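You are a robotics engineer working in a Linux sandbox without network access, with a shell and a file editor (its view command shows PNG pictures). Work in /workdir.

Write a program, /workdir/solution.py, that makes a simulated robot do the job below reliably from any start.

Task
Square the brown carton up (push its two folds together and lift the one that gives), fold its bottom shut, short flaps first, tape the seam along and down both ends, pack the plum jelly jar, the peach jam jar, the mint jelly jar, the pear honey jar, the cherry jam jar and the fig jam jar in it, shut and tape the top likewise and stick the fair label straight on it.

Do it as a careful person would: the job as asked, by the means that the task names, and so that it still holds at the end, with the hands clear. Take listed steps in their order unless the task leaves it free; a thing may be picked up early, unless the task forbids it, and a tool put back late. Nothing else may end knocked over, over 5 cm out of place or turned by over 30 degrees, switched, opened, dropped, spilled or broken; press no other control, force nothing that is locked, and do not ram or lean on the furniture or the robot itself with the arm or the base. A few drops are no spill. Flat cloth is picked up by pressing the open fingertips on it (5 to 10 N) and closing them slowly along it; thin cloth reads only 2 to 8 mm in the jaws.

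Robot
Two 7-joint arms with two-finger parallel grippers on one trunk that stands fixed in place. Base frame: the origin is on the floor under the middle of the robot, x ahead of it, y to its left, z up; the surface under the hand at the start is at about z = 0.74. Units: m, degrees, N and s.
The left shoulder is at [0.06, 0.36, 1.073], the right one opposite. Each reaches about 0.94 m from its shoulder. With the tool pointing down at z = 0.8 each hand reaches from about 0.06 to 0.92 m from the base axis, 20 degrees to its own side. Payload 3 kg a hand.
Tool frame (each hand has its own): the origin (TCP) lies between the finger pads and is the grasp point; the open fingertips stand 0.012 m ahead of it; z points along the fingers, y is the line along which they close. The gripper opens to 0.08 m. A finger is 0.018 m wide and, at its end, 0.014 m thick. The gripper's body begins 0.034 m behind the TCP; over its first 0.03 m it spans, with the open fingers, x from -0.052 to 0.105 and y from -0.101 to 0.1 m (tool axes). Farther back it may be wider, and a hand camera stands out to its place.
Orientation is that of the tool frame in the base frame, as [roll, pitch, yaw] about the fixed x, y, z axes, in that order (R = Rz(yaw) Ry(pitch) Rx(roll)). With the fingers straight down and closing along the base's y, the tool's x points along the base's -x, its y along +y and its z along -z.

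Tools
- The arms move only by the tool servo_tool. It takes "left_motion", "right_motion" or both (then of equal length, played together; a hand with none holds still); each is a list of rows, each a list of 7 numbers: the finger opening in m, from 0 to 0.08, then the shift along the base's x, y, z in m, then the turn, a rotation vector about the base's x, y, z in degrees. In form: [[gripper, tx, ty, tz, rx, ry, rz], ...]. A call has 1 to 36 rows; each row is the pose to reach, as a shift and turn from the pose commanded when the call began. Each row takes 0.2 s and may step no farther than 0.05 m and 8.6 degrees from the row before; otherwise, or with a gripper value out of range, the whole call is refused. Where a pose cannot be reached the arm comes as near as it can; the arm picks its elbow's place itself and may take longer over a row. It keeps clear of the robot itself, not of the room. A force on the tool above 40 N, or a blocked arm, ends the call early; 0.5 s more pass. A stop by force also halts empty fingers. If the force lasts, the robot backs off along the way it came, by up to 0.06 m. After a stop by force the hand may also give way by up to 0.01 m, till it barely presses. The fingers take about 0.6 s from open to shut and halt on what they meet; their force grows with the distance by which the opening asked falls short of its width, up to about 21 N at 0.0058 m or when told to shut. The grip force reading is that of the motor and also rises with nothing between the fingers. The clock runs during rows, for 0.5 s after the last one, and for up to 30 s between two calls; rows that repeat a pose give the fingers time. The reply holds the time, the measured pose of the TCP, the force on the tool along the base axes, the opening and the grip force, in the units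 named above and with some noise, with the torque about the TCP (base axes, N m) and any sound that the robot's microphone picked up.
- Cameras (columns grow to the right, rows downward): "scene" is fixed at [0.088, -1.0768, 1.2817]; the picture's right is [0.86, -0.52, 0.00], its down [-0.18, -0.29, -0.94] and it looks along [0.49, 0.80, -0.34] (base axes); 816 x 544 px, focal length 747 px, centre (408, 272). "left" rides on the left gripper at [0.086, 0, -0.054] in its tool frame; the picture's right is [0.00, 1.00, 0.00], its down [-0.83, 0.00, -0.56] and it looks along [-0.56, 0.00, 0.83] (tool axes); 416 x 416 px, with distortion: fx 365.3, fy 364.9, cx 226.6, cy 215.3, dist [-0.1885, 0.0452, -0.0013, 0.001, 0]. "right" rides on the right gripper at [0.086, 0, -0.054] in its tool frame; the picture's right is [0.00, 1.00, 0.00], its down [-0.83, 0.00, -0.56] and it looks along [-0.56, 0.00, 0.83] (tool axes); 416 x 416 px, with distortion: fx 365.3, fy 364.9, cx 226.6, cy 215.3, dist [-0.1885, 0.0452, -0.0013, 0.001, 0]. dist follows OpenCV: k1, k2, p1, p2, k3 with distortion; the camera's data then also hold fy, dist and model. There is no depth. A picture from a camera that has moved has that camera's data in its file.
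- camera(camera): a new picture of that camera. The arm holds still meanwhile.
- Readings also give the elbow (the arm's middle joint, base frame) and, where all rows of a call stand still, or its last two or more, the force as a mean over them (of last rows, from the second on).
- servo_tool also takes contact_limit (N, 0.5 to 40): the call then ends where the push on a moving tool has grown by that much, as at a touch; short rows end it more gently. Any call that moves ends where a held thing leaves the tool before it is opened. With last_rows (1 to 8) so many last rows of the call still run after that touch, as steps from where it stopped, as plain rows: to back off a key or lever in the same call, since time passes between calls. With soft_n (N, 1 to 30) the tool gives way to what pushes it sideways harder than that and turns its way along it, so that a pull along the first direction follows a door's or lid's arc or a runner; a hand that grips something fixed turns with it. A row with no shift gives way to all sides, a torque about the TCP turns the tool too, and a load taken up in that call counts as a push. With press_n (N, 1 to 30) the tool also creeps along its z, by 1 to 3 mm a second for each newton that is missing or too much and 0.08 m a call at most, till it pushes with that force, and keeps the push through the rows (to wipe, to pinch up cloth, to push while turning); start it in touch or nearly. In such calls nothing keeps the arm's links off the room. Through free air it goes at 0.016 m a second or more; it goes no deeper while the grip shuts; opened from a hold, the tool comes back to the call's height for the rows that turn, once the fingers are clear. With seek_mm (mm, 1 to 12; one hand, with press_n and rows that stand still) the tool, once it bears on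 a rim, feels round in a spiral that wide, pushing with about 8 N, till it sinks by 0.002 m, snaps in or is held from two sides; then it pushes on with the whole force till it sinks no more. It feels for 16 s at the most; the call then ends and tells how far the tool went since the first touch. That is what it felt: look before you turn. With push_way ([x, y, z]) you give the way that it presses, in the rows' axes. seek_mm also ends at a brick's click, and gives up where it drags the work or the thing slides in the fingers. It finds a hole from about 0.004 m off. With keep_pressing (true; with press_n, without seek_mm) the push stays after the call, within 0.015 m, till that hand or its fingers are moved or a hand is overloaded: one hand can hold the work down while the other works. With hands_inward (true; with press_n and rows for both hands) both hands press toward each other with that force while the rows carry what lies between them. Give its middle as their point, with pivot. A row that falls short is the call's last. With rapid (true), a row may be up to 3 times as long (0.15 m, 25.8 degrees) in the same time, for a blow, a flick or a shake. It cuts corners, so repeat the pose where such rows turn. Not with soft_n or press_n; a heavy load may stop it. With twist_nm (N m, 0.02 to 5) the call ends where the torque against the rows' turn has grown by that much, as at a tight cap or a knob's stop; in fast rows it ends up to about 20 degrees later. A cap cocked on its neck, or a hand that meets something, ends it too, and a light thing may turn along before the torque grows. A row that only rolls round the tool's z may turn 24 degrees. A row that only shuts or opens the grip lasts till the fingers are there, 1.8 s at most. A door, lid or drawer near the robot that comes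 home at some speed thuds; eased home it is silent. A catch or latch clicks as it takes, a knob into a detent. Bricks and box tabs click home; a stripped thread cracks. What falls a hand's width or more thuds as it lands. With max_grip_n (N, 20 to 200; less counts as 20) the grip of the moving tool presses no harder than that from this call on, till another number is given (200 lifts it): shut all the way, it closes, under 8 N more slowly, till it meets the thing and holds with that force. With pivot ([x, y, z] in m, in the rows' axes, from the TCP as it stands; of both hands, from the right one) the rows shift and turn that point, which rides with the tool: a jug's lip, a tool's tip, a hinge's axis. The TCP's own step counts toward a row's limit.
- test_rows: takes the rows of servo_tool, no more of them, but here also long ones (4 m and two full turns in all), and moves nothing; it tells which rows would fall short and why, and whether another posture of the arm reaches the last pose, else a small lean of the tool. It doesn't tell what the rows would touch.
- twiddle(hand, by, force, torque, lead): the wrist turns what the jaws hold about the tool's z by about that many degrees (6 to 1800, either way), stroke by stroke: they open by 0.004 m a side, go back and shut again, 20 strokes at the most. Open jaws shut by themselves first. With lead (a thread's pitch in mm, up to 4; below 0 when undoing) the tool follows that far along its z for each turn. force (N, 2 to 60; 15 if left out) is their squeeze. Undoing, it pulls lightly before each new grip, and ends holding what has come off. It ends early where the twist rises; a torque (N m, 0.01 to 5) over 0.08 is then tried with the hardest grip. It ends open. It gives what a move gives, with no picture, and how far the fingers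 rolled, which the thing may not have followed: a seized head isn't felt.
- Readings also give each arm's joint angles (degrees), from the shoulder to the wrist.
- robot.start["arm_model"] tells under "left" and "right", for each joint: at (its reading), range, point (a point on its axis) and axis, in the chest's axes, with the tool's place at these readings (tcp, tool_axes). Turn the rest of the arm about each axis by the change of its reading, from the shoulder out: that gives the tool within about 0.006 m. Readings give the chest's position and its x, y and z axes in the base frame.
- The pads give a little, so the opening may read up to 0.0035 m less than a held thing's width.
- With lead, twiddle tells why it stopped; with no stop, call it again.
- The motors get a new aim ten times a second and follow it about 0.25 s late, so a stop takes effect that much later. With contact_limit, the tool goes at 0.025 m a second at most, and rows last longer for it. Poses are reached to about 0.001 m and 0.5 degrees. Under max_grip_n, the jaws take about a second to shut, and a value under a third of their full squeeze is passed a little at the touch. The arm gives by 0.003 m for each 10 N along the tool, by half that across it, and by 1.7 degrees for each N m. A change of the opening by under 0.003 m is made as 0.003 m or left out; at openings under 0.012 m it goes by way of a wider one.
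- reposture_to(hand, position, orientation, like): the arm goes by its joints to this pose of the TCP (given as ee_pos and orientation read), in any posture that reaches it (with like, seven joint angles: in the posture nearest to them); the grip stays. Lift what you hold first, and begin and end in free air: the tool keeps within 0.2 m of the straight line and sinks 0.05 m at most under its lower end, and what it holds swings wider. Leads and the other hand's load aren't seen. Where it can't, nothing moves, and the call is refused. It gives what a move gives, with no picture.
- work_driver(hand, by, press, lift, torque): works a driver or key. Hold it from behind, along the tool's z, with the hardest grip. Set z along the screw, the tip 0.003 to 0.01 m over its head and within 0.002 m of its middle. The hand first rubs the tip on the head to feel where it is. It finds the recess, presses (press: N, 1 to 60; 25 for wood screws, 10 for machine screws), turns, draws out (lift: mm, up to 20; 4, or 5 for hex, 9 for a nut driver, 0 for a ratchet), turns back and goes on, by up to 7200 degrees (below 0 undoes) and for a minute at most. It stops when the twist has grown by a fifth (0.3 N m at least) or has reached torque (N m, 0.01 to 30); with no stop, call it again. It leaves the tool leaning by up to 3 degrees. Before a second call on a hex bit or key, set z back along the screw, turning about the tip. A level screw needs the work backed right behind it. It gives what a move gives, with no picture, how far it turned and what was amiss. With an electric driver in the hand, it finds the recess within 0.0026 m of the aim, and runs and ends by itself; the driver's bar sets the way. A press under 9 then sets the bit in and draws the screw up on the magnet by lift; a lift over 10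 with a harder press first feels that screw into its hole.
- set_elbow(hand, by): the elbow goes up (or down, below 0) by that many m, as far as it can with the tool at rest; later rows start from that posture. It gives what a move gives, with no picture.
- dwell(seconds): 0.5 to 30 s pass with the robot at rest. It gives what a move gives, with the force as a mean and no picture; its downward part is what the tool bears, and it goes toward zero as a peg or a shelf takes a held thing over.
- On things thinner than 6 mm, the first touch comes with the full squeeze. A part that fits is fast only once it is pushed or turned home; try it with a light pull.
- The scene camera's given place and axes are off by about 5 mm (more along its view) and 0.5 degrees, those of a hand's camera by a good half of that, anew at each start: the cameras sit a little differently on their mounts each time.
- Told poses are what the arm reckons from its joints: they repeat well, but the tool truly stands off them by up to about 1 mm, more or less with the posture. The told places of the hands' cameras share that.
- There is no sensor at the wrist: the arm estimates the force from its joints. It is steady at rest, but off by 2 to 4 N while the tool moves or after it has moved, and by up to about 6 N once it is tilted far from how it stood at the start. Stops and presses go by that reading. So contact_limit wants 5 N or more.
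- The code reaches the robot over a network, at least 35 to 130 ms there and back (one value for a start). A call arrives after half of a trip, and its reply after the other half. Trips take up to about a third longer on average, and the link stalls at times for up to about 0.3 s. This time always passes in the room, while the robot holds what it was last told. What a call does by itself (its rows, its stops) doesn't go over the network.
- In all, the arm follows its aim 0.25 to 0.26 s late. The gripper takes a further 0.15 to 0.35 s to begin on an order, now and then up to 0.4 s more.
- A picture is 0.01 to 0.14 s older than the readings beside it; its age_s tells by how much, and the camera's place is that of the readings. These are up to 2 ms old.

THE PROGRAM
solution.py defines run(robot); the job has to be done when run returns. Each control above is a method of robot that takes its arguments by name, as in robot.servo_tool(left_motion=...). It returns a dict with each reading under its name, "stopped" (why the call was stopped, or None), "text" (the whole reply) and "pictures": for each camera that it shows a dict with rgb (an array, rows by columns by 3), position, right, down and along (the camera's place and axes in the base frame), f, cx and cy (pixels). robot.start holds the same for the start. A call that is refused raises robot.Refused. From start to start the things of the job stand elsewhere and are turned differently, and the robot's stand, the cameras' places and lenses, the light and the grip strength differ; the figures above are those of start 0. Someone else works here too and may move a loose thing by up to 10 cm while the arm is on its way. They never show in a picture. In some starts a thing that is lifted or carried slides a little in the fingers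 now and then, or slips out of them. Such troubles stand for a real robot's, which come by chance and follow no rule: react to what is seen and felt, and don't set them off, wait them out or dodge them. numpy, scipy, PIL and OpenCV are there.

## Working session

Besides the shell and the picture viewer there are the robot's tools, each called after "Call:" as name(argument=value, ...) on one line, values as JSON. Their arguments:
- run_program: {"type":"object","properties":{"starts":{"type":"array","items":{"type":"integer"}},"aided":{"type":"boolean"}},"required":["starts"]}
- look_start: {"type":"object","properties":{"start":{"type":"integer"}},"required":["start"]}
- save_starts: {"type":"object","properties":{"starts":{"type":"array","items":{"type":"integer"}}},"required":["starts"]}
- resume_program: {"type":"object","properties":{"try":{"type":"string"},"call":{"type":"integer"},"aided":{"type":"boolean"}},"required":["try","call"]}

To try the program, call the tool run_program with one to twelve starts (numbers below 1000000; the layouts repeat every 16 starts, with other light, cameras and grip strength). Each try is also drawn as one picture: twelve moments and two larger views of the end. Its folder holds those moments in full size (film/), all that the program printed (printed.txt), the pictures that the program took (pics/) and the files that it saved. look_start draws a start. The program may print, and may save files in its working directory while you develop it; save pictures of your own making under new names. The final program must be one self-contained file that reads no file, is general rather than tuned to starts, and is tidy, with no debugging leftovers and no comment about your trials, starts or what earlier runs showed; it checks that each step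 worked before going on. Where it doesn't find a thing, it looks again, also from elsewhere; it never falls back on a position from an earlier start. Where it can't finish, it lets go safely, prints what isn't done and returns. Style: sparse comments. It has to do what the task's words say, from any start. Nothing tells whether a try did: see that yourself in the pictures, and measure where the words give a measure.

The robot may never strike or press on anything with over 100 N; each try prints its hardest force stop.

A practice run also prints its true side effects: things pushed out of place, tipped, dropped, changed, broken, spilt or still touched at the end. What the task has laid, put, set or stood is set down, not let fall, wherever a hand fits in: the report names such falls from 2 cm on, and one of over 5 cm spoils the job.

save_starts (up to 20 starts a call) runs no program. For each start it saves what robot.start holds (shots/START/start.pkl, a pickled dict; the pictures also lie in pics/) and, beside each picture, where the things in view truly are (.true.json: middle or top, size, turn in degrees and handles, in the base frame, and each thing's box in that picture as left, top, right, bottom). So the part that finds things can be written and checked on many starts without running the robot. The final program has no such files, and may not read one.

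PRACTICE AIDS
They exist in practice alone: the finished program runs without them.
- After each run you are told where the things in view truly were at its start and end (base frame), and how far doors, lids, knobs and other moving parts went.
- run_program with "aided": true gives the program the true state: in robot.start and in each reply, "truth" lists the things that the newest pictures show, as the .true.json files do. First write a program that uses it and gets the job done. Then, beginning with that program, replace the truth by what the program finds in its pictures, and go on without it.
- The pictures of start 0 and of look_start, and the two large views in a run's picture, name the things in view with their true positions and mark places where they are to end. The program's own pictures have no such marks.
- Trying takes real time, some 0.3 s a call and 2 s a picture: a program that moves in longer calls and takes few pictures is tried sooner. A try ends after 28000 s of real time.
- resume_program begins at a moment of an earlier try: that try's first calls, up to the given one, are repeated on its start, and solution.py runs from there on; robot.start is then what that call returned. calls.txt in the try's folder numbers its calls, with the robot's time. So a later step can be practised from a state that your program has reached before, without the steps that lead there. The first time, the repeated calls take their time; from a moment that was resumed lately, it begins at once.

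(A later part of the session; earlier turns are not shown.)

```bash
cd /workdir && cat src/d_arms.py src/e_poses.py
```

```text
# ---------------------------------------------------------------- moving
# A pose is (position, axes, opening); an item that is None or left out stays as it is.


def raised(pose, by):
    return (pose[0] + by * Z, *pose[1:])


def sweep(start, end, by=7.0):
    return np.linspace(start, end, math.ceil(abs(end - start) / by) + 1)[1:]


def lean(out, deg):
    """Fingers down, with the wrist leaning to the side where the camera is."""
    return tool(-Z * cosd(deg) - out * sind(deg), out)


def touch(point, R, normal, opening, side=None):
    """Pose whose fingertips, or only the one on the given side, lie against a face at the point."""
    y = 0.0 if side is None else np.sign(R[:, 1] @ side) * (opening / 2 + 0.007)
    wide = opening / 2 + 0.014 if side is None else 0.007
    stand_off = 0.009 * abs(R[:, 0] @ normal) + wide * abs(R[:, 1] @ normal)
    return point + stand_off * normal - R @ vec(0, y, 0.012), R, opening


def looking_at(point, yaw, distance):
    """Fingers down, with the camera looking at the point from the direction yaw."""
    R = tool(-Z, heading(yaw))
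    return point + R @ (distance * vec(0.562, 0, -0.827) - vec(0.086, 0, -0.054)), R


class Arms:
    def __init__(self, robot):
        self.robot, self.state, self.heard = robot, robot.start, ""
        self.aim = {h: self.pose(h) for h in HANDS}
        self.grip = {h: float(np.clip(self.opening(h), 0, 0.08)) for h in HANDS}
        self.gain = dict.fromkeys(HANDS)
        self.mount = {h: np.zeros(6) for h in HANDS}

    def pose(self, h):
        axes = Rotation.from_euler("xyz", self.state[h + "_orientation"], degrees=True).as_matrix()
        return np.array(self.state[h + "_ee_pos"], float), axes

    def force(self, h):
        return np.array(self.state[h + "_ft_force"], float)

    def opening(self, h):
        return self.state[h + "_opening"]

    def trace(self, ways, step, deg):
        """Small steps through the poses, in time with each other for both hands."""
        paths = {h: [(*self.aim[h], self.grip[h])] for h in ways}
        for k in range(max(map(len, ways.values()))):
            legs = {}
            for h, way in ways.items():
                start, asked = paths[h][-1], (*way[min(k, len(way) - 1)], None, None, None)
                legs[h] = start, [old if new is None else new for old, new in zip(start, asked)]
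            count = math.ceil(max(max(np.linalg.norm(b[0] - a[0]) / step, angle_between(b[1], a[1]) / deg, 1)
                                  for a, b in legs.values()))
            for h, (a, b) in legs.items():
                spin = Rotation.from_matrix(b[1] @ a[1].T).as_rotvec()
                paths[h] += [(a[0] + (b[0] - a[0]) * t, Rotation.from_rotvec(spin * t).as_matrix() @ a[1], b[2])
                             for t in np.linspace(0, 1, count + 1)[1:]]
        return {h: path[1:] for h, path in paths.items()}

    def rows(self, paths):
        return {h + "_motion": [[float(g), *map(float, p - self.aim[h][0]),
                                 *map(float, Rotation.from_matrix(R @ self.aim[h][1].T).as_rotvec(degrees=True))]
                                for p, R, g in path] for h, path in paths.items()}

    def move(self, ways, step=0.045, deg=8.0, **options):
        paths, self.heard = self.trace(ways, step, deg), ""
        for first in range(0, max(map(len, paths.values())), 36):
            part = {h: path[first:first + 36] for h, path in paths.items()}
            self.state = self.robot.servo_tool(**self.rows(part), **options)
            lines = self.state["text"].split("\n")
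            self.heard += "".join(line for line in lines if "heard" in line)
            trouble = self.state["stopped"] or next((line for line in lines if "out of reach" in line), None)
            for h, path in part.items():
                self.aim[h], self.grip[h] = self.pose(h) if trouble else path[-1][:2], path[-1][2]
            if trouble:
                raise Failed(trouble)

    def lower(self, h, pose, limit):
        """Goes slowly to the pose, or until the load is set down; returns how far above the pose it ends."""
        try:
            self.go(h, pose, step=0.004, contact_limit=limit)
        except Failed as stop:
            if "as much as was asked" not in str(stop):
                raise
        return self.aim[h][0][2] - pose[0][2]

    def go(self, h, *way, **options):
        self.move({h: way}, **options)

    def both(self, way, **options):
        self.move({h: way(h) for h in HANDS}, **options)

    def shut(self, h):
        self.go(h, (None, None, 0.0))
        return self.opening(h)

    def wait(self, seconds):
        self.state = self.robot.dwell(seconds=seconds)

    def reposture(self, h, pose, like):
        angles = Rotation.from_matrix(pose[1]).as_euler("xyz", degrees=True)
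        self.state = self.robot.reposture_to(hand=h, position=pose[0].tolist(), orientation=angles.tolist(),
                                             like=[float(q) for q in like])
        self.aim[h] = self.pose(h)
        if np.linalg.norm(self.aim[h][0] - pose[0]) > 0.02:
            raise Failed("the arm didn't reach its new posture")

    def look(self, h):
        view = View(self.robot.camera(camera=h)["pictures"][h], self.gain[h], self.mount[h])
        self.gain[h] = view.gain
        return view


# ---------------------------------------------------------------- poses on the carton

ROLLER = 0.012
GUN_GRIP = vec(0.033, 0, -0.004)
GUN_ROLLER = vec(0.208, -0.034, 0)
# The gun is gripped at the tilt at which its handle rests against the hand, so that it cannot sag.
GUN_TILT = 16
LABEL_N = 0.034


def pinch(hinge, along, out, bend, opening=None):
    """Pose that holds a long flap by its faces; it runs from the hinge along, and faces out."""
    z = -(along * cosd(bend) + out * sind(bend))
    y = out * cosd(bend) - along * sind(bend)
    return hinge - 0.055 * z, np.column_stack([np.cross(y, z), y, z]), opening


def nip(tips, ahead, pitch, opening=None):
    """Pose with one finger above the other, pointing ahead and down to the given point."""
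    z, y = ahead * cosd(pitch) - Z * sind(pitch), Z * cosd(pitch) + ahead * sind(pitch)
    return tips - 0.012 * z, np.column_stack([np.cross(y, z), y, z]), opening


def gun_hold(gun):
    yaw = turn(Z, gun[2])
    return vec(*gun[:2], TABLE + 0.024) + GUN_GRIP[0] * yaw[:, 0], yaw @ turn(Y, 0.5 - GUN_TILT) @ DOWN


class Sleeve:
    """The carton lying on a long wall: x runs through it, away from the robot, and y to the left fold."""

    def __init__(self, p):
        self.origin, self.axes, self.corner = vec(p[0], p[1], TABLE), turn(Z, p[2] + 90), p[3]

    def at(self, x, y, z):
        return self.origin + self.axes @ vec(x, y, z)

    def edge(self, point, R, opening):
        """Pose with the camera-side edge of the fingertips at the point."""
        return point - self.axes @ R @ vec(0.009, 0, 0.012), self.axes @ R, opening

    def on_flat(self, h, press):
        y, z = (0.06, 0.0086) if h == "left" else (-0.2, 0.0121)
        return touch(self.at(0, y, z - press), lean(SIDE[h] * self.axes[:, 1], 0), Z, 0.08)

    def fold(self, h, y, z, tilt):
        inward = -SIDE[h] * Y
        return self.edge(self.at(0, y, z), tool(inward * sind(tilt) - Z * cosd(tilt), inward), 0.04)

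    def left_fold(self, gap, tilt=6):
        return self.fold("left", LONG / 2 + gap, 0.0006 + 0.018 * sind(tilt), tilt)

    def right_fold(self, gap, corner=1):
        return self.fold("right", -LONG / 2 - SHORT * cosd(corner) - gap, BOARD + SHORT * sind(corner), 12)

    def right_wall(self, corner, gap=0.0):
        up, out = vec(-cosd(corner), sind(corner)), vec(-sind(corner), -cosd(corner))
        below = -up if corner > 78 else vec(sind(12), -cosd(12))
        y, z = vec(-LONG / 2 - gap, BOARD) + SHORT * up + BOARD * out + 0.015 * below
        return self.fold("right", y, z, 12)

    def lower_flap(self, back, above):
        tip = self.at(-HIGH / 2 - FLAP + 0.007 - back, -0.03, BOARD + above)
        return self.edge(tip, turn(Y, -58) @ DOWN, 0.07)

    def upper_flap(self):
        hinge = self.at(-HIGH / 2, -SHORT * cosd(self.corner), 1.5 * BOARD + SHORT * sind(self.corner))
        return pinch(hinge, -self.axes[:, 0], Z, 8, 0.06)


class Box:
    """The standing carton: l runs along its seam, away from the robot, n to the left, z up from its rim.

    A flap's angle is 0 when it stands straight up and 90 when it is shut."""

    def __init__(self, p, upright):
        self.origin, self.yaw = vec(p[0], p[1], rim_height(upright)), p[2]
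        self.l, self.n = heading(p[2]), heading(p[2] + 90)

    def at(self, l, n, z):
        return self.origin + l * self.l + n * self.n + z * Z

    def flap(self, out, angle, r, off):
        """A point r from the hinge and off the middle of the board, and the flap's outward normal."""
        half, drop = (HALF_N, 0) if abs(out @ self.n) > 0.5 else (HALF_L, 0.004)
        normal = out * cosd(angle) + Z * sind(angle)
        hinge = self.at(0, 0, -drop) + (half - BOARD / 2) * out
        return hinge + r * (Z * cosd(angle) - out * sind(angle)) + off * normal, normal

    def lid(self, l, n):
        """Middle of the lid of a packed jar; towards the ends it stands on the short flaps."""
        return vec(*self.at(l, n, 0)[:2], LID + BOARD + (0.004 if l else 0))

    def pinch(self, opening=None):
        return pinch(self.at(0, HALF_N - BOARD / 2, 0), Z, self.n, 2, opening)

    def push_short(self, h, angle, gap=0.0):
        out = -SIDE[h] * self.l
        r = np.interp(angle, (0, 50, 90, 130), (0.052, 0.042, 0.028, 0.026))
        R = turn(np.cross(Z, out), np.interp(angle, (0, 60), (-10, 8))) @ lean(SIDE[h] * self.n, 10)
        point, normal = self.flap(out, angle, r, BOARD / 2 + gap)
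        return touch(point, R, normal, 0.08, -out)

    def pull_short(self, h, angle, gap=0.0):
        """The outer finger takes a spread short flap by its edge, then by its face, near the hand's own side."""
        out, aside = -SIDE[h] * self.l, SIDE[h] * self.n
        R, opening = lean(aside, 15), 0.08
        if h == "right":
            R, opening = turn(self.n, np.interp(angle, (-60, 20), (-6, 0))) @ R, 0.045
        if angle < 0:
            edge = self.flap(out, angle, FLAP, BOARD / 2)[0]
            return touch(edge + 0.013 * R[:, 2] + gap * out + 0.048 * aside, R, out, opening, out)
        point, normal = self.flap(out, angle, 0.061, BOARD / 2 + gap)
        return touch(point + 0.048 * aside, R, normal, opening, out)

    def push_long(self, h, angle, gap=0.0):
        out, tilt = SIDE[h] * self.n, max(24, 18 + 0.15 * angle)
        R = lean(out, tilt)
        if angle < -tilt:
            edge = self.flap(out, angle, FLAP, BOARD / 2)[0]
            return touch(edge + 0.024 * R[:, 2] + gap * R[:, 0], R, R[:, 0], 0.06)
        point, normal = self.flap(out, angle, 0.05, BOARD / 2 + gap)
        return touch(point, R, normal, 0.06)

    def spread_long(self, h, angle, gap=0.0):
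        out = SIDE[h] * self.n
        point, normal = self.flap(out, angle, 0.054, -BOARD / 2 - gap - 0.004 * (angle > -5))
        return touch(point, lean(out, 10), -normal, 0.06)

    def spread_short(self, h, angle, gap=0.0):
        out = -SIDE[h] * self.l
        R, opening = lean(SIDE[h] * self.n, 12), 0.06
        if h == "right":
            R, opening = turn(self.n, np.interp(angle, (-45, 0), (-12, -3))) @ R, 0.036
        point, normal = self.flap(out, angle, 0.05, -BOARD / 2 - gap)
        return touch(point, R, -normal, opening, -out)

    def clamp(self, angle, press=0.0):
        """One fingertip on each long flap near the robot's end; the jaws close along the flaps' arcs."""
        point = self.flap(self.n, angle, 0.056, BOARD / 2)[0] - self.origin
        opening = np.clip(2 * point @ self.n, 0.03, 0.08)
        return touch(self.at(-0.072, 0, point[2] - press), lean(-self.l, 12), Z, opening)

    def steady(self, above, tilt=38):
        return touch(self.at(0.03, 0.056, BOARD / 2 + above), lean(self.n, tilt), Z, 0.07)

    def pin_label(self, above):
        return touch(self.at(0.038, LABEL_N, BOARD / 2 + above), lean(self.l, 18), Z, 0.03)

    def roller(self, l, z, swing):
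        """Pose of the hand that holds the gun's roller there; at swing 0 the gun hangs straight down."""
        x, across = self.l * sind(swing) - Z * cosd(swing), -self.n
        gun = np.column_stack([x, np.cross(across, x), across])
        return self.at(l, 0, z) + gun @ (GUN_GRIP - GUN_ROLLER), gun @ turn(Y, -GUN_TILT) @ DOWN

    def squeeze(self, h, roll, height, gap):
        """The fingertips on a long wall, rolled about the axis across the carton."""
        out, tilt = SIDE[h] * self.n, 9 * cosd(roll)
        R = turn(self.n, roll) @ tool(-out * cosd(tilt) - Z * sind(tilt), -Z)
        return touch(vec(*self.origin[:2], TABLE + height) + (HALF_N + gap) * out, R, out, 0.08)
```

```bash
cd /workdir && sed -n 1,345p src/f_job.py
```

```text
# ---------------------------------------------------------------- the job

# Where the carton is worked on (x, y, yaw), chosen so that both arms reach all round it.
FLAT_PLACE = vec(0.70, -0.05, -90)
WORK_PLACE = vec(0.68, -0.10, -8)
LANDING_PLACE = vec(0.68, -0.18, -8)
SHOULDER = {"left": vec(0.06, 0.36), "right": vec(0.06, -0.36)}
ASIDE = {"left": vec(0.58, 0.32, 1.1), "right": vec(0.58, -0.45, 1.1)}
PARKING = {"left": ((0.76, 0.68, 0.60), (0.52, 0.555)), "right": ((0.745, 0.67, 0.595), (-0.72, -0.755))}
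EDGE = {"left": (0.16, 0.52), "right": (-0.36, -0.6)}
# Hand, l, n and the hand's yaw for which its fingers fit between the jars.
SLOTS = (("left", 0, -0.038, 90), ("left", 0, 0.038, 90), ("left", -0.056, -0.028, 132),
         ("right", -0.056, 0.028, 228), ("right", 0.056, 0.028, 132), ("right", 0.056, -0.028, 228))
NEUTRAL = {"left": (5, 10, 5, 105, 0, 60, -20), "right": (0, 5, 5, 110, 0, 60, -20)}
FLAP_POSTURE = (67, 31, -25, 121, -125, 51, 74)
SQUEEZE_POSTURE = {"left": (2, 60, 15, 78, 70, 78, -135), "right": (-25, 40, 28, 119, 92, 60, -158)}
LABEL_POSTURE = (-52, 64, 56, 110, -115, 32, -25)
LYING_SPREAD, STANDING_SPREAD = (0.015, 0.015, 5, 12), (0.015, 0.015, 5, 3, 8, 8, 8, 8)


def need(condition, trouble):
    if not condition:
        raise Failed(trouble)


class Job(Arms):
    def __init__(self, robot):
        super().__init__(robot)
        self.held = {}
        self.lying = self.standing = self.gun = self.gun_home = self.label = self.spots = self.views = None
        self.peeled = self.nipped = False

    def attempt(self, action, *arguments, **options):
        try:
            action(*arguments, **options)
        except (Failed, self.robot.Refused):
            pass

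    def holds(self, h):
        return h in self.held and self.opening(h) > 0.001 and not self.grip[h]

    def let_go(self):
        """Puts down what the hands hold and takes them up and away."""
        for h in ("right", "left"):
            self.wait(0.5)
            for _ in range(3):
                if self.holds(h):
                    self.attempt(self.go, h, raised(self.aim[h], 0.1), step=0.03)
                    self.attempt(self.put_down, h, *self.held[h])
            if self.holds(h):
                self.attempt(self.lower, h, raised(self.aim[h], -0.3), 10)
            self.held.pop(h, None)
            p, R = self.aim[h]
            opening = 0.0 if h == "left" and self.nipped else max(self.grip[h], min(self.opening(h) + 0.015, 0.08))
            self.attempt(self.go, h, (p, R, opening), (p - 0.05 * R[:, 2],))
            self.attempt(self.go, h, raised(self.aim[h], np.clip(1.08 - self.aim[h][0][2], 0, 0.25)))
        for h in HANDS:
            self.attempt(self.reposture, h, (ASIDE[h], DOWN), NEUTRAL[h])

    def put_down(self, h, pose, height, opening, slow=0.02):
        self.go(h, raised(pose, height), raised(pose, slow), step=0.04)
        self.set_down(h, pose, min(height, 0.15), opening, 10)

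    def set_down(self, h, pose, height, opening, limit):
        need(self.lower(h, pose, limit) < 0.018, "something is in the way")
        self.go(h, (None, None, opening))
        self.held.pop(h)
        self.go(h, raised(self.aim[h], 0.025), step=0.0125)
        self.go(h, raised(pose, height))

    # ------------------------------------------------------------ looking

    def scan(self, h):
        """Views of the hand's side of the table from more and more places."""
        for x, y, z in ((0.6, 0.3, 1.16), (0.6, 0.5, 1.16), (0.6, 0.12, 1.16), (0.7, 0.35, 1.1), (0.52, 0.4, 1.1)):
            self.go(h, (vec(x, SIDE[h] * y - 0.05, z), DOWN, 0.08))
            yield self.look(h)

    def search(self, h, finder, name):
        for view in self.scan(h):
            found = finder(view)
            if found is not None:
                return found
        raise Failed(f"the {name} isn't in sight")

    def survey_jars(self, count):
        """Lids of the jars that stand on the table, from left to right."""
        lids, seen = [], []
        for views in zip(*map(self.scan, HANDS)):
            seen += views
            for lid in [lid for view in views for lid in find_lids(view)]:
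                inside = self.standing is not None and apart(lid, self.standing) < 0.11
                if not inside and all(apart(lid, other) > 0.03 for other in lids):
                    lids.append(lid)
            if len(lids) >= count:
                return sorted(lids, key=lambda lid: -lid[1])
        self.stand_jar(seen, self.fixtures() + [drum(lid, 0.026, 0) for lid in lids])
        raise Failed("a jar had fallen over")

    def see_fallen(self, h, jar, near):
        for yaw in sorted((180, 130, 230), key=lambda a: abs(cosd(a - jar[2]))):
            self.go(h, (*looking_at(vec(*jar[:2], TABLE + 0.026), yaw, 0.3), 0.08))
            seen = find_fallen_jar(self.look(h), near)
            if seen is not None:
                return seen
        raise Failed("the fallen jar isn't in sight")

    def overlook(self, point):
        """Both cameras look at the point from the robot's side, and again from elsewhere if asked."""
        for yaw, distance in ((125, 0.48), (100, 0.55), (145, 0.58)):
            self.both(lambda h: [(*looking_at(point, SIDE[h] * yaw, distance), 0.08)])
            yield [self.look(h) for h in HANDS]

    def see_sleeve(self, *corners):
        middle = vec(0.7, -0.1, TABLE + 0.04) if self.lying is None else Sleeve(self.lying).at(0, -0.05, 0.05)
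        for views in self.overlook(middle):
            if corners:
                guesses = [np.r_[self.lying[:3], corner] for corner in corners]
                found = find_carton(views, lying_shape, guesses, LYING_SPREAD)
            else:
                found = find_flat_carton(views)
            if found is not None:
                self.lying = found
                return Sleeve(found)
        raise Failed("the carton isn't in sight")

    def see_box(self, upright, *flaps):
        """flaps: pairs of angles that the short and the long upper flaps may have."""
        guesses = [np.r_[self.standing[:3], 90, short, short, long, long] for short, long in flaps]
        for views in self.overlook(vec(*self.standing[:2], rim_height(upright) - 0.025)):
            found = find_carton(views, lambda p: standing_shape(p, upright), guesses, STANDING_SPREAD)
            if found is not None:
                self.standing, self.views = found, views
                return Box(found, upright)
        raise Failed("the carton isn't in sight")

    # ------------------------------------------------------------ jars

    def jar_grip(self, h, lid, near):
        """Yaw at which the fingers keep clear of the things near, and the tilt that a far jar needs."""
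        x, y = lid[:2] - SHOULDER[h]
        tilt, outward = np.clip(300 * (math.hypot(x, y) - 0.765), 0, 42), math.degrees(math.atan2(y, x))
        turns = range(-90, 91, 15) if tilt < 8 else range(-30, 31, 15)
        yaw = max((outward + a for a in turns), key=lambda a: min(
            0.018, *(room(lid + s * heading(a + 90), near) for s in (0.044, -0.044))) - 1e-5 * abs(a - outward))
        return yaw, turn(Y, -tilt) @ DOWN

    def take_jar(self, h, lid, R, depth):
        back = 0.06 * R[:, 2] * (1, 1, 0)
        self.go(h, (lid + 0.13 * Z - back, R, 0.074), (lid + (0.06 + np.linalg.norm(back)) * Z - back,))
        seen = lid_centre(self.look(h), lid)
        need(seen is not None and apart(seen, lid) < 0.013, "a jar isn't where it was")
        seen -= back / 0.04 * np.clip(apart(seen, SHOULDER[h]) - 0.893, 0, 0.009)
        self.go(h, (seen + 0.022 * Z,), step=0.025)
        self.go(h, (seen - depth * Z,), contact_limit=12)
        width = self.shut(h)
        self.held[h] = ((seen - depth * Z, R), 0.12, 0.074)
        need(0.046 < width < 0.056, "the fingers missed a jar")
        return width

    def fallen_grip(self, h, jar, near):
        """Yaw, tilt and width of the grip, across the jar or by its ends, that is best in reach and clear of things."""
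        x, y = SHOULDER[h] - jar[:2]
        grips = []
        for k, width in enumerate((0.051, 0.065) * 2):
            yaw = (jar[2] + 90 * k) % 360
            tilt = 300 * max(math.hypot(x, y) - 0.765, 0) / max(unit((x, y, 0)) @ heading(yaw), 0.1)
            fingers, body = (min(room(jar + s * heading(yaw + 90), things) for s in (wide, -wide))
                             for wide, things in ((width / 2 + 0.014, near), (0.08, feeder_shape(self.label))))
            merit = min(fingers, 0.012) + 0.1 * min(body, 0.03) - 0.001 * max(tilt - 33, 0) - 1e-6 * abs(yaw - 180)
            if abs(yaw - 180) < 105:
                grips.append((merit, yaw, min(tilt, 33), width))
        return max(grips)[1:]

    def take_fallen(self, h, hold, width):
        self.go(h, (*raised(hold, 0.14), min(width + 0.017, 0.08)), raised(hold, 0.045))
        need(self.lower(h, hold, 12) < 0.008, "something is in the way")
        self.held[h] = (hold, 0.12, width + 0.015)
        need(abs(self.shut(h) - width) < 0.005, "the fingers missed the fallen jar")

    def stand_jar(self, views, near):
        """Lays a fallen jar near the table's edge with its lid to the robot, and tips it up by the lid."""
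        jar = next((jar for jar in (find_fallen_jar(view, near) for view in views) if jar is not None), None)
        need(jar is not None, "not all jars are in sight")
        h = "left" if jar[1] > -0.1 else "right"
        site = max((vec(0.63, y, TABLE + 0.035) for y in np.linspace(*EDGE[h], 13)), key=lambda p: min(
            0.06, *(room(p + s * Y, near) for s in (-0.07, 0, 0.07))) - 0.01 * apart(p, jar))
        for _ in range(4):
            jar = self.see_fallen(h, jar, near)
            if same_place(jar, (*site[:2], 180), 0.015, 15):
                break
            yaw, tilt, width = self.fallen_grip(h, jar, near)
            goal = np.clip((yaw + 180 - jar[2] + 10) % 360 - 10, 90, 270)
            self.take_fallen(h, (vec(*jar[:2], site[2]), lean(heading(yaw), tilt)), width)
            self.go(h, raised(self.aim[h], 0.1), ((self.aim[h][0] + site) / 2 + 0.1 * Z, lean(-X, tilt)))
            self.put_down(h, (site, lean(heading(goal), tilt * (width < 0.06))), 0.1, width + 0.013)
            jar = vec(*site[:2], jar[2] + goal - yaw)
        else:
            raise Failed("the fallen jar doesn't stay where it is laid")
        out = heading(jar[2])
        self.take_fallen(h, (vec(*jar[:2], TABLE + 0.027) + 0.02 * out, lean(out, 33)), 0.051)
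        self.go(h, raised(self.aim[h], 0.06))
        self.put_down(h, (vec(0.605, site[1], TABLE + 0.053), lean(out, -52)), 0.04, 0.07)
        self.go(h, raised(self.aim[h], 0.05), (self.aim[h][0] + 0.15 * Z, DOWN))

    def park_jars(self):
        """Makes room round the carton."""
        self.label = self.search("left", find_label, "label")
        self.gun = self.search("right", find_gun, "tape gun")
        lids = self.survey_jars(6)
        if self.spots is None:
            rows = {h: [[vec(x, y, LID) for x in xs] for y in ys] for h, (xs, ys) in PARKING.items()}
            self.spots = {h: max(rows[h], key=lambda row: min(0.07, *(room(p, self.fixtures()) for p in row))) for h in HANDS}
        self.park("left", lids[:3])
        self.park("right", lids[3:])

    def fixtures(self):
        return feeder_shape(self.label) + gun_shape(self.gun)

    def park(self, h, lids):
        """Moves the jars that are off the hand's parking spots on to free ones; returns where all of them stand."""
        lids = sorted(lids, key=lambda lid: lid[0])
        for k, lid in enumerate(lids):
            if all(apart(lid, spot) > 0.015 for spot in self.spots[h]):
                others = [drum(other, 0.026, 0) for other in lids if other is not lid]
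                yaw, R = self.jar_grip(h, lid, self.fixtures() + others)
                self.take_jar(h, lid, turn(Z, yaw) @ R, 0.007)
                lids[k] = max(self.spots[h], key=lambda spot: min(room(spot, others), 0.04))
                self.go(h, raised(self.aim[h], 0.1))
                self.put_down(h, (lids[k] - 0.0065 * Z, R), 0.1, 0.074)
        return lids

    def calibrate(self):
        """Finds how the hand cameras sit by looking at the parked jars from several sides."""
        sightings = {h: [] for h in HANDS}
        for yaw, distance in ((180, 0.22), (110, 0.24), (120, 0.45), (180, 0.45), (230, 0.42), (235, 0.24)):
            self.both(lambda h: [(*looking_at(self.spots[h][1], SIDE[h] * yaw, distance), 0.08)])
            for h in HANDS:
                view = self.look(h)
                seen = [lid_centre(view, spot) for spot in self.spots[h]]
                sightings[h] += [(view, k, view.project(lid)) for k, lid in enumerate(seen) if lid is not None]
        self.both(lambda h: [raised(self.aim[h], 0.1), (ASIDE[h], DOWN)])
        for h in HANDS:
            need(len(sightings[h]) >= 10, "the parked jars aren't in sight")
            self.mount[h], misfit = camera_mount(sightings[h], self.spots[h])
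            need(misfit < 5, "the views of the parked jars don't agree")

    def empty_slots(self):
        box = self.see_box(True, (-60, -65))
        self.both(lambda h: [(ASIDE[h], DOWN)])
        return box, [slot for slot in SLOTS if all(lid_centre(view, box.lid(*slot[1:3])) is None for view in self.views)]

    def pack(self):
        box, slots = self.empty_slots()
        for lid, (h, l, n, yaw) in zip(self.name_jars(slots), slots):
            other = HANDS[h == "left"]
            if apart(self.aim[other][0], box.origin) < 0.33:
                self.go(other, (ASIDE[other], DOWN))
            width = self.take_jar(h, lid, DOWN, 0.003)
            self.go(h, raised(self.aim[h], 0.15))
            place = box.lid(l, n) - 0.003 * Z, tool(-Z, heading(box.yaw + yaw))
            self.put_down(h, place, 0.15, width + 0.007, slow=0.075)
        need(not self.empty_slots()[1], "not all jars stand in the carton")

    def name_jars(self, slots):
        """Lids of the jars that are still to pack in the order of the list, each hand's by their colours."""
        lids, ordered = self.survey_jars(len(slots)), []
        for h, jams in zip(HANDS, (JAMS[:3], JAMS[3:])):
            own = self.park(h, lids[len(ordered):][:sum(slot[0] == h for slot in slots)])
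            if len(own) > 1:
                self.go(h, looking_at(np.mean(own, 0) - 0.03 * Z, SIDE[h] * 120, 0.3))
                view = self.look(h)
                colours = np.array([jam_colour(view, lid) for lid in own])
                order = min(permutations(range(len(own))), key=lambda o: np.sum((colours[list(o)] - jams[-len(own):]) ** 2))
                own = [own[k] for k in order]
            ordered += own
        return ordered

    # ------------------------------------------------------------ squaring up

    def slide_flat(self):
        """Both hands press on the flat carton and slide it to where they reach its folds."""
        for press in (0.003, 0.003, 0.004, 0.005, 0.005):
            sleeve = self.see_sleeve()
            if same_place(self.lying, FLAT_PLACE, 0.012, 4):
                return sleeve
            way = [Sleeve(p) for p in np.linspace(self.lying, np.r_[FLAT_PLACE, 2], 7)]
            self.both(lambda h: [sleeve.on_flat(h, -0.15), sleeve.on_flat(h, -0.02)])
            self.both(lambda h: [sleeve.on_flat(h, -0.004)], step=0.008)
            self.both(lambda h: [sleeve.on_flat(h, press)], step=0.0015)
            self.both(lambda h: [place.on_flat(h, press) for place in way[1:]], step=0.008, deg=3)
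            self.both(lambda h: [way[-1].on_flat(h, -0.1)])
            self.lying = np.r_[FLAT_PLACE, 2]
        raise Failed("the flat carton doesn't slide")

    def open_folds(self, sleeve):
        def folds(gap, up=0.0):
            return {"left": [raised(sleeve.left_fold(gap), up)], "right": [raised(sleeve.right_fold(gap), up)]}

        self.move(folds(0.01, 0.1))
        self.move(folds(0.006, 0.012), step=0.025)
        self.move(folds(0.005), step=0.002)
        self.move(folds(-0.005), step=0.003)
        lifts = ((3, 6), (6, 6), (12, 6), (20, 10), (30, 20), (40, 28), (50, 36), (60, 44))
        self.move({"left": [sleeve.left_fold(-0.0075, tilt) for _, tilt in lifts],
                   "right": [sleeve.right_fold(-0.0075, corner) for corner, _ in lifts]}, step=0.005, deg=4)
        self.wait(2)
        self.go("right", *[sleeve.right_fold(0.0004 * (60 - a) - 0.0075, a) for a in (50, 40, 30, 20)], step=0.015)
        clear = sleeve.right_fold(0.025, 20)
        self.move({"left": [raised(sleeve.left_fold(0.008, 44), 0.01), raised(sleeve.left_fold(0.03, 20), 0.2)],
                   "right": [clear, raised(clear, 0.15)]})

    def overbend(self, sleeve, seconds):
        """Bends the corners well past square, since the card springs back."""
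        waiting = sleeve.at(-0.17, 0.12, 0.22), turn(Y, -20) @ DOWN, 0.07
        beside = sleeve.right_wall(sleeve.corner - 3, 0.012)
        self.move({"left": [waiting], "right": [raised(beside, 0.2)]})
        self.move({"left": [sleeve.lower_flap(0.04, 0.03), sleeve.lower_flap(0, 0.005)], "right": [beside]}, step=0.035)
        self.go("left", sleeve.lower_flap(0, -0.006), step=0.004)
        self.go("right", *map(sleeve.right_wall, sweep(sleeve.corner, 135.5, 5)))
        self.wait(seconds)
        self.go("right", *map(sleeve.right_wall, sweep(135.5, 63, 5)), raised(sleeve.right_wall(63, 0.01), 0.12))
        self.go("left", sleeve.lower_flap(0, 0.01), sleeve.lower_flap(0.06, 0.04), step=0.02)
        self.go("left", waiting)

    def square(self):
        if self.lying is None or self.see_sleeve(2, 25, 90, 50, 70).corner < 12:
            self.open_folds(self.slide_flat())
            need(self.see_sleeve(25, 2, 40).corner >= 12, "the folds didn't give")
        for seconds in (12, 18, 25):
            if self.lying[3] > 87:
                return
            self.overbend(Sleeve(self.lying), seconds)
            self.see_sleeve(90, 70)
        need(self.lying[3] > 84, "the carton springs back from square")

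    def has_stood_up(self):
        """After a mishap the tube may lie or stand."""
        views = next(self.overlook(vec(*WORK_PLACE[:2], TABLE + 0.09)))
        lying = find_carton(views, lying_shape, [self.lying], LYING_SPREAD)
        standing = find_carton(views, standing_shape, [np.r_[WORK_PLACE, 90, 0, 0, 0, 0]], STANDING_SPREAD)
        if standing is None or (lying is not None and overlap(views, lying_shape(lying)) > overlap(views, standing_shape(standing))):
            return False
```

```bash
cd /workdir && sed -n 346,700p src/f_job.py
```

```text
        self.standing = standing
        return True

    def stand_up(self):
        """Stands the tube on its top flaps, so that the bottom can be shut from above."""
        if self.standing is not None and self.has_stood_up():
            return
        sleeve = self.see_sleeve(90)
        hold, goal = sleeve.upper_flap(), Box(WORK_PLACE, False).pinch()
        ready = hold[0] - 0.1 * hold[1][:, 2], hold[1]
        self.move({"left": [(vec(0.48, 0.18, 1.1), turn(Y, -30) @ DOWN, 0.06)],
                   "right": [looking_at(sleeve.at(0, -0.02, 0.06), -100, 0.55)]})
        self.reposture("left", raised(ready, 0.18), FLAP_POSTURE)
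        self.go("left", ready, step=0.03)
        seen = find_carton([self.look("right")], lying_shape, [self.lying], LYING_SPREAD)
        need(seen is None or same_place(seen, self.lying, 0.008, 3), "the carton isn't where it was")
        self.move({"left": [hold], "right": [(ASIDE["right"], DOWN)]}, step=0.03)
        self.carry_by_flap([raised(hold[:2], 0.125), raised(goal, 0.06)], goal)
        self.reposture("left", looking_at(goal[0] - 0.08 * Z, 125, 0.48), NEUTRAL["left"])
        need(self.has_stood_up(), "the carton doesn't stand")

    def carry_by_flap(self, way, goal):
        need(0.001 < self.shut("left") < 0.007, "the fingers missed the flap")
        self.held["left"], self.standing = (goal, 0.06, 0.05), WORK_PLACE
        self.go("left", *way, raised(goal, 0.015), step=0.018, deg=5)
        self.set_down("left", goal, 0.09, 0.05, 7)

    def settle(self, upright, *flaps):
        """Lifts the carton to the work place by a flap that still stands up, if it is off it."""
        for _ in range(4):
            box = self.see_box(upright, *flaps)
            if same_place(self.standing, WORK_PLACE, 0.009, 3) or abs(self.standing[6]) > 12:
                return box
            hold, goal = box.pinch(0.05), Box(WORK_PLACE, upright).pinch()
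            self.move({"left": [raised(hold, 0.08)], "right": [(ASIDE["right"], DOWN)]})
            self.go("left", hold, step=0.025)
            self.carry_by_flap([raised(hold[:2], 0.015)], goal)
        raise Failed("the carton doesn't stay at the work place")

    # ------------------------------------------------------------ flaps

    def fold_short(self):
        box = self.settle(False, (0, 0), (50, 0), (90, 0))
        self.both(lambda h: [raised(box.push_short(h, 0, 0.01), 0.04)])
        self.both(lambda h: [box.push_short(h, 0, 0.01)] + [box.push_short(h, a) for a in sweep(0, 120)], step=0.015)
        self.both(lambda h: [(vec(*self.aim[h][0][:2], box.origin[2] - 0.038),)], step=0.004)
        self.wait(9)
        # The pads would drag the carton up by a flap that hangs down, so they first give way along its arc.
        self.both(lambda h: [(self.aim[h][0] + 0.015 * SIDE[h] * box.l + 0.01 * Z,)], step=0.004)
        self.both(lambda h: [raised(self.aim[h], 0.105)], step=0.02)
        self.see_box(False, (90, 0), (50, 0), (0, 0))
        need(min(self.standing[4:6]) > 65, "the short flaps have sprung back")

    def fold_long(self):
        box = self.settle(False, (90, 0), (90, 50))
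        self.both(lambda h: [raised(box.push_long(h, 0, 0.01), 0.07), box.push_long(h, 0, 0.01)])
        self.both(lambda h: [box.push_long(h, a) for a in sweep(0, 84)], step=0.015, contact_limit=16)
        self.both(lambda h: [box.push_long(h, 92)], step=0.004)
        self.wait(7)
        self.both(lambda h: [box.push_long(h, a) for a in sweep(92, 45)] + [raised(box.push_long(h, 45, 0.01), 0.1)])
        self.see_box(False, (90, 50), (90, 0))
        need(min(self.standing[6:]) > 28, "the long flaps have sprung back")

    def bottom_is_up(self):
        box = self.see_box(False, (90, 90))
        seam = np.vstack([view.along(box.at(-0.09, 0, 0), box.at(0.09, 0, 0)) for view in self.views])
        return (is_tape(seam) & (seam[:, 0] > 0.75)).mean() > 0.5

    def turn_over(self):
        """Both hands squeeze the long walls and roll the carton end over end."""
        if not self.bottom_is_up():
            return
        box, goal = Box(self.standing, False), Box(LANDING_PLACE, True)
        low, high = 0.1, 0.17
        end = HIGH + FLAP + BOARD / 2 - low
        for h in HANDS:
            self.go(h, (box.at(-0.03, 0.2 * SIDE[h], 0.2),))
            self.reposture(h, box.squeeze(h, 0, 0.34, 0.08), SQUEEZE_POSTURE[h])
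        self.both(lambda h: [box.squeeze(h, 0, low + 0.01, 0.04), box.squeeze(h, 0, low, 0.008)], step=0.03)
        self.both(lambda h: [box.squeeze(h, 0, low, -0.004)], step=0.003)
        self.both(lambda h: [box.squeeze(h, 0, high, -0.004)], step=0.015)
        self.both(lambda h: [box.squeeze(h, roll, high, -0.004) for roll in sweep(0, 180, 6)])
        self.both(lambda h: [goal.squeeze(h, 180, z, -0.004) for z in (0.15, end + 0.012)], step=0.015, deg=3)
        self.both(lambda h: [goal.squeeze(h, 180, end + 0.001, -0.004), goal.squeeze(h, 180, end + 0.003, 0.007)], step=0.004)
        self.both(lambda h: [goal.squeeze(h, 180, end + 0.05, 0.015), goal.squeeze(h, 180, 0.32, 0.08)], step=0.035)
        self.standing = LANDING_PLACE
        for h in HANDS:
            self.reposture(h, looking_at(goal.origin, SIDE[h] * 125, 0.48), NEUTRAL[h])
        need(not self.bottom_is_up(), "the carton hasn't turned over")

    def spread_flaps(self):
        """Bends the top flaps outward, out of the hands' way."""
        box = self.settle(True, (0, 0), (0, -65), (-60, -65))
        for pose, angle in ((box.spread_long, -118), (box.spread_short, -110)):
            self.both(lambda h: [raised(pose(h, 0, 0.008), 0.07)])
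            self.both(lambda h: [pose(h, 0, 0.008)] + [pose(h, a) for a in sweep(0, angle)], step=0.018)
            self.wait(6)
            self.both(lambda h: [pose(h, a) for a in sweep(angle, -55, 10)] + [raised(pose(h, -55), 0.12)])
        self.see_box(True, (-60, -65), (0, -65), (0, 0))
        need(max(self.standing[4:]) < -40, "the top flaps don't stay open")

    def shut_top(self):
        """The left hand keeps both short flaps down until the first long flap lies over them."""
        box = self.see_box(True, (-60, -65), (55, -65), (80, 38))
        if min(self.standing[6:]) > 28:
            return
        start = min(*self.standing[4:6], 0) - 2
        self.both(lambda h: [raised(box.pull_short(h, start, 0.012), 0.12)])
        self.both(lambda h: [box.pull_short(h, start, 0.012)], step=0.02)
        self.both(lambda h: [box.pull_short(h, a) for a in sweep(start, 40)], step=0.015)
        self.move({"left": [box.pull_short("left", max(a - 28, 40)) for a in sweep(40, 126)],
                   "right": [box.pull_short("right", min(a, 97)) for a in sweep(40, 126)]}, step=0.015)
        for h, angle, reached in (("right", self.standing[7] - 2, 65), ("left", self.standing[6] - 2, -24)):
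            p, out, beside = self.aim[h][0], SIDE[h] * box.n, box.push_long(h, angle, 0.014)
            self.go(h, (p + 0.03 * Z + 0.012 * out,), (p + 0.09 * Z + 0.08 * out,), raised(beside, 0.08), beside)
            self.go(h, *[box.push_long(h, a) for a in sweep(angle, reached)], step=0.015)
        self.go("right", *[box.push_long("right", a) for a in sweep(65, 91)], step=0.015)
        self.go("left", *[box.push_long("left", a) for a in sweep(-24, 90)], step=0.015)
        self.wait(7)
        self.both(lambda h: [box.push_long(h, a) for a in sweep(90, 34, 14)] + [raised(box.push_long(h, 34, 0.02), 0.08)])
        self.see_box(True, (80, 38), (55, 0), (55, -65))
        need(min(self.standing[6:]) > 28, "the top flaps have sprung back")

    # ------------------------------------------------------------ tape

    def hover_over_gun(self):
        for _ in range(4):
            above = gun_hold(self.gun)[0]
            self.go("right", (above + 0.25 * Z, turn(Z, self.gun[2]) @ DOWN, 0.04), (above + 0.17 * Z,))
            expected, seen = self.gun, find_gun(self.look("right"))
            self.gun = self.search("right", find_gun, "tape gun") if seen is None else seen
            if seen is not None and same_place(seen, expected, 0.004, 2):
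                return
        raise Failed("the tape gun isn't seen clearly")

    def take_gun(self):
        self.hover_over_gun()
        hold = gun_hold(self.gun)
        self.go("right", raised(hold, 0.04))
        self.go("right", hold, step=0.005, contact_limit=15)
        need(0.019 < self.shut("right") < 0.025, "the fingers missed the gun's handle")
        if self.gun_home is None:
            self.gun_home = self.gun
        self.gun = self.gun_home
        self.held["right"] = (raised(gun_hold(self.gun), 0.001), 0.15, 0.038)
        self.go("right", raised(hold, 0.15), step=0.03)

    def put_gun_back(self):
        if not self.holds("right"):
            self.take_gun()
        self.put_down("right", *self.held["right"])
        self.gun_home = None

    def press_until(self, sound, pose, depths, box, limit):
        """Presses the gun on an end wall, step by step, until the sound comes or the push has grown to the limit."""
        before = self.force("right")
        for depth in depths:
            self.go("right", pose(depth), step=0.005)
            if sound in self.heard or abs((self.force("right") - before) @ box.l) > limit:
                return depth
        return None

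    def is_taped(self, box):
        """Looks along the seam from both ends."""
        for h, way, yaw in (("left", -1, 160), ("right", 1, -30)):
            before = self.aim[h]
            self.go(h, looking_at(box.at(way * HALF_L, 0, -0.01), box.yaw + yaw, 0.185))
            view = self.look(h)
            self.go(h, before)
            seam = [view.along(box.at(0, n, 0), box.at(way * 0.104, n, 0)) for n in (-0.012, 0.012)]
            wall = view.along(box.at(way * HALF_L, 0, -0.002), box.at(way * HALF_L, 0, -0.038))
            if min(is_tape(line).mean() for line in seam + [wall]) < 0.9:
                return False
        return True

    def tape(self, upright):
        for strip in range(3):
            box = self.see_box(upright, (90, 90), (90, 55), (80, 38))
            if min(self.standing[6:]) > 65 and self.is_taped(box):
                break
            need(strip < 2, "the tape doesn't cover the seam and both ends")
            self.lay_tape(box)
        if self.gun_home is not None:
            self.put_gun_back()

    def lay_tape(self, box):
        end, top, first, low = HALF_L + ROLLER, BOARD / 2 + ROLLER, -0.034, -0.04
        self.move({"left": [raised(box.clamp(30), 0.08)], "right": [(ASIDE["right"], DOWN)]})
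        self.go("left", box.clamp(30, -0.008), step=0.025)
        for angle in (45, 60, 75):
            self.go("left", box.clamp(angle), step=0.005)
        self.go("left", box.clamp(90), box.clamp(90, 0.006), step=0.004)
        self.take_gun()

        self.go("right", box.roller(end + 0.02, 0.09, 14), step=0.04, deg=7)
        self.go("right", box.roller(end + 0.01, 0, 14), box.roller(end + 0.007, first, 14), step=0.02)
        depth = self.press_until("rip", lambda d: box.roller(end - d, first, 14), np.arange(0.002, 0.024, 0.003), box, 8)
        need(depth is not None, "the tape doesn't take on the far end")
        self.go("right", *[box.roller(end - depth - 0.003, z, swing) for z, swing in ((first, 14), (low, 14), (-0.006, 16))],
                step=0.005)
        self.go("right", box.roller(end - 0.002, -0.004, 14), box.roller(end - 0.002, top + 0.006, 14),
                box.roller(0.096, top + 0.006, 5), step=0.005, deg=4)
        hanging = self.force("right")[2]
        self.go("right", box.roller(0.096, top - 0.003, 5), step=0.003)
        top += np.clip((self.force("right")[2] - hanging - 13) / 2500, -0.006, 0.006)
        self.go("right", box.roller(0.05, top - 0.003, 0), step=0.008)
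        need(self.opening("right") < 0.0245, "the gun has turned in the fingers")

        self.go("left", raised(self.aim["left"], 0.03), box.steady(0.03), box.steady(0.004))
        self.go("left", box.steady(-0.007), step=0.004)
        self.go("right", *[box.roller(l, top - 0.003, swing) for l, swing in ((0, 0), (-0.05, 5), (-0.09, 15), (-0.105, 20))],
                step=0.008, deg=3)
        self.go("right", box.roller(-0.106, top + 0.005, 22), box.roller(-end - 0.008, top + 0.002, 45),
                box.roller(-end - 0.008, -0.008, 76), step=0.008, deg=5)
        self.go("left", box.steady(-0.007, 8), deg=5)
        depth = self.press_until("rip", lambda d: box.roller(d - end, -0.008, 76), np.arange(-0.002, 0.017, 0.003), box, 4.5)
        need(depth is not None, "the tape doesn't take on the near end")
        self.go("right", box.roller(depth + 0.003 - end, low, 76), step=0.004)
        self.go("right", box.roller(depth - 0.003 - end, low, 60), box.roller(depth - 0.003 - end, low, 40), deg=4)
        if "snap" not in self.heard:
            self.press_until("snap", lambda d: box.roller(depth + d - end, low, 38), np.arange(-0.001, 0.014, 0.002), box, 9)
        self.go("right", box.roller(-end - 0.03, low, 40), step=0.01)
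        p, R = box.roller(-end - 0.03, 0, 34)
        self.go("right", (p - 0.13 * box.n, R), (vec(0.52, -0.4, box.origin[2] + 0.24),), step=0.03)
        self.go("left", box.steady(0.03, 8), box.steady(0.16, 8))
        self.put_gun_back()

    # ------------------------------------------------------------ label

    def peel_label(self):
        self.both(lambda h: [looking_at(vec(*self.label[:2], LABEL_Z), 180, 0.26) if h == "left" else (ASIDE[h], DOWN)])
        seen = find_label(self.look("left"))
        if seen is None and self.peeled:
            return
        self.label = self.search("left", find_label, "label") if seen is None else seen
        ahead, self.peeled = heading(self.label[2]), True

        def at(along, up, pitch, opening=None):
            return nip(vec(*self.label[:2], LABEL_Z + up) + along * ahead, ahead, pitch, opening)

        self.go("left", (at(-0.1, 0.24, 40)[0], None, 0.03))
        self.reposture("left", at(-0.04, 0.17, 40), LABEL_POSTURE)
        self.go("left", at(-0.08, 0.07, 40), step=0.03)
        self.go("left", at(-0.063, 0.019, 40), at(-0.032, -0.003, 40), at(-0.032, 0.012, 40), step=0.012)
        self.shut("left")
        self.nipped = True
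        self.go("left", at(-0.033, 0.018, 42), at(-0.03, 0.03, 45), at(-0.018, 0.058, 45), step=0.005)
        self.go("left", at(-0.023, 0.1, 45), step=0.01)
        self.go("left", at(-0.04, 0.14, 45))

    def held_label(self, box):
        """How the label sits in the left hand, as the right camera sees it over the carton."""
        hover = nip(box.at(-0.009, LABEL_N, 0.087), box.l, 40, 0.0)
        if angle_between(self.aim["left"][1], hover[1]) > 60:
            self.reposture("left", raised(hover, 0.15), LABEL_POSTURE)
        self.go("left", raised(hover, 0.035), hover, step=0.03, deg=6)
        for yaw in (-70, -50):
            self.go("right", (*looking_at(box.at(0.02, LABEL_N, 0.055), box.yaw + yaw, 0.25), 0.08))
            seat = best_fit([self.look("right")], lambda p: held_label_shape(p, self.pose("left")),
                            [(0, 0, 0, 8), (0.012, 0, 15, 8), (0.012, 0, -15, 8)], (0.01, 0.008, 10, 3), 0.55, paperness)
            if seat is not None:
                return seat
        return None

    def lay_label(self, box, seat):
        """Lays it far end first; the right hand holds it down while the left finger comes off the glue."""
        def at(along, up, opening=None):
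            p, R, _ = nip(box.at(along, LABEL_N, BOARD / 2 + up), box.l, 40)
            straight = R @ turn(Y, -seat[2])
            return p - 0.002 * R[:, 2] - straight @ vec(seat[1], 0, max(seat[0], -0.004)), straight, opening

        self.go("left", at(-0.009, 0.08), at(-0.009, 0.07))
        self.go("left", at(-0.015, 0.055), at(-0.022, 0.042), at(-0.028, 0.029), at(-0.031, 0.019), step=0.005)
        self.go("right", box.pin_label(0.1), box.pin_label(0.02))
        self.go("right", box.pin_label(-0.0035), step=0.004)
        self.nipped = False
        self.go("left", at(-0.031, 0.022, 0.008), (), ())
        self.go("left", at(-0.047, 0.027), at(-0.066, 0.034), step=0.004)
        self.move({"left": [at(-0.09, 0.1), at(-0.09, 0.2)], "right": [box.pin_label(0.06), (ASIDE["right"], DOWN)]})
        self.reposture("left", (ASIDE["left"], DOWN), NEUTRAL["left"])

    def laid_label(self, box):
        for yaw, distance in ((180, 0.28), (230, 0.34)):
            self.go("right", (*looking_at(box.at(0, LABEL_N, 0), box.yaw + yaw, distance), 0.08))
            label = find_label(self.look("right"), box.origin[2] + BOARD / 2)
            if label is not None and apart(label, box.origin) < 0.1:
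                return label
        return None

    def stick_label(self):
        box, label = Box(self.standing, True), None
        if not self.nipped:
            box = self.see_box(True, (90, 90))
            self.both(lambda h: [(ASIDE[h], DOWN)])
            label = self.laid_label(box) if self.peeled else None
            if label is None:
                self.peel_label()
        if label is None:
            seat = self.held_label(box)
            self.nipped = seat is not None
            need(self.nipped, "the label isn't in the fingers")
            self.lay_label(box, seat)
            label = self.laid_label(box)
            need(label is not None, "the label isn't on the carton")
        self.press_label(label, box.origin[2] + BOARD / 2)
        need(abs(label[2] - box.yaw) < 4, "the label is askew")

    def press_label(self, label, top):
        for opening in (0.04, 0.0):
            presses = [(vec(*label[:2], top + 0.012) + along * heading(label[2]), turn(Z, label[2]) @ DOWN, opening)
                       for along in (0.0375, 0.0125, -0.0125, -0.0375)]
            self.go("right", raised(presses[0], 0.02), (), ())
            self.go("right", *[raised(press, z) for press in presses for z in (0.008, -0.0035, -0.0035, -0.0035, 0.008)], step=0.007)
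        self.go("right", raised(self.aim["right"], 0.1), (ASIDE["right"], DOWN, 0.08))


# What is done, how, and how often it may be tried.
STEPS = (("making room round the carton", Job.park_jars, 12),
         ("checking the hand cameras", Job.calibrate, 3),
         ("squaring the carton", Job.square, 4),
         ("standing it bottom up", Job.stand_up, 5),
         ("folding the short bottom flaps", Job.fold_short, 4),
         ("folding the long bottom flaps", Job.fold_long, 3),
         ("taping the bottom", lambda job: job.tape(False), 5),
         ("turning the carton over", Job.turn_over, 3),
         ("opening the top", Job.spread_flaps, 4),
         ("packing the jars", Job.pack, 12),
         ("shutting the top", Job.shut_top, 3),
         ("taping the top", lambda job: job.tape(True), 5),
         ("sticking the label on", Job.stick_label, 4))


def run(robot):
    job = Job(robot)
    for number, (name, step, tries) in enumerate(STEPS):
        for _ in range(tries):
            try:
                step(job)
                break
            except (Failed, robot.Refused) as trouble:
                print(f"Trouble in {name}: {trouble}")
                job.let_go()
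        else:
            print("Not done: " + ", ".join(entry[0] for entry in STEPS[number:]))
            return
```

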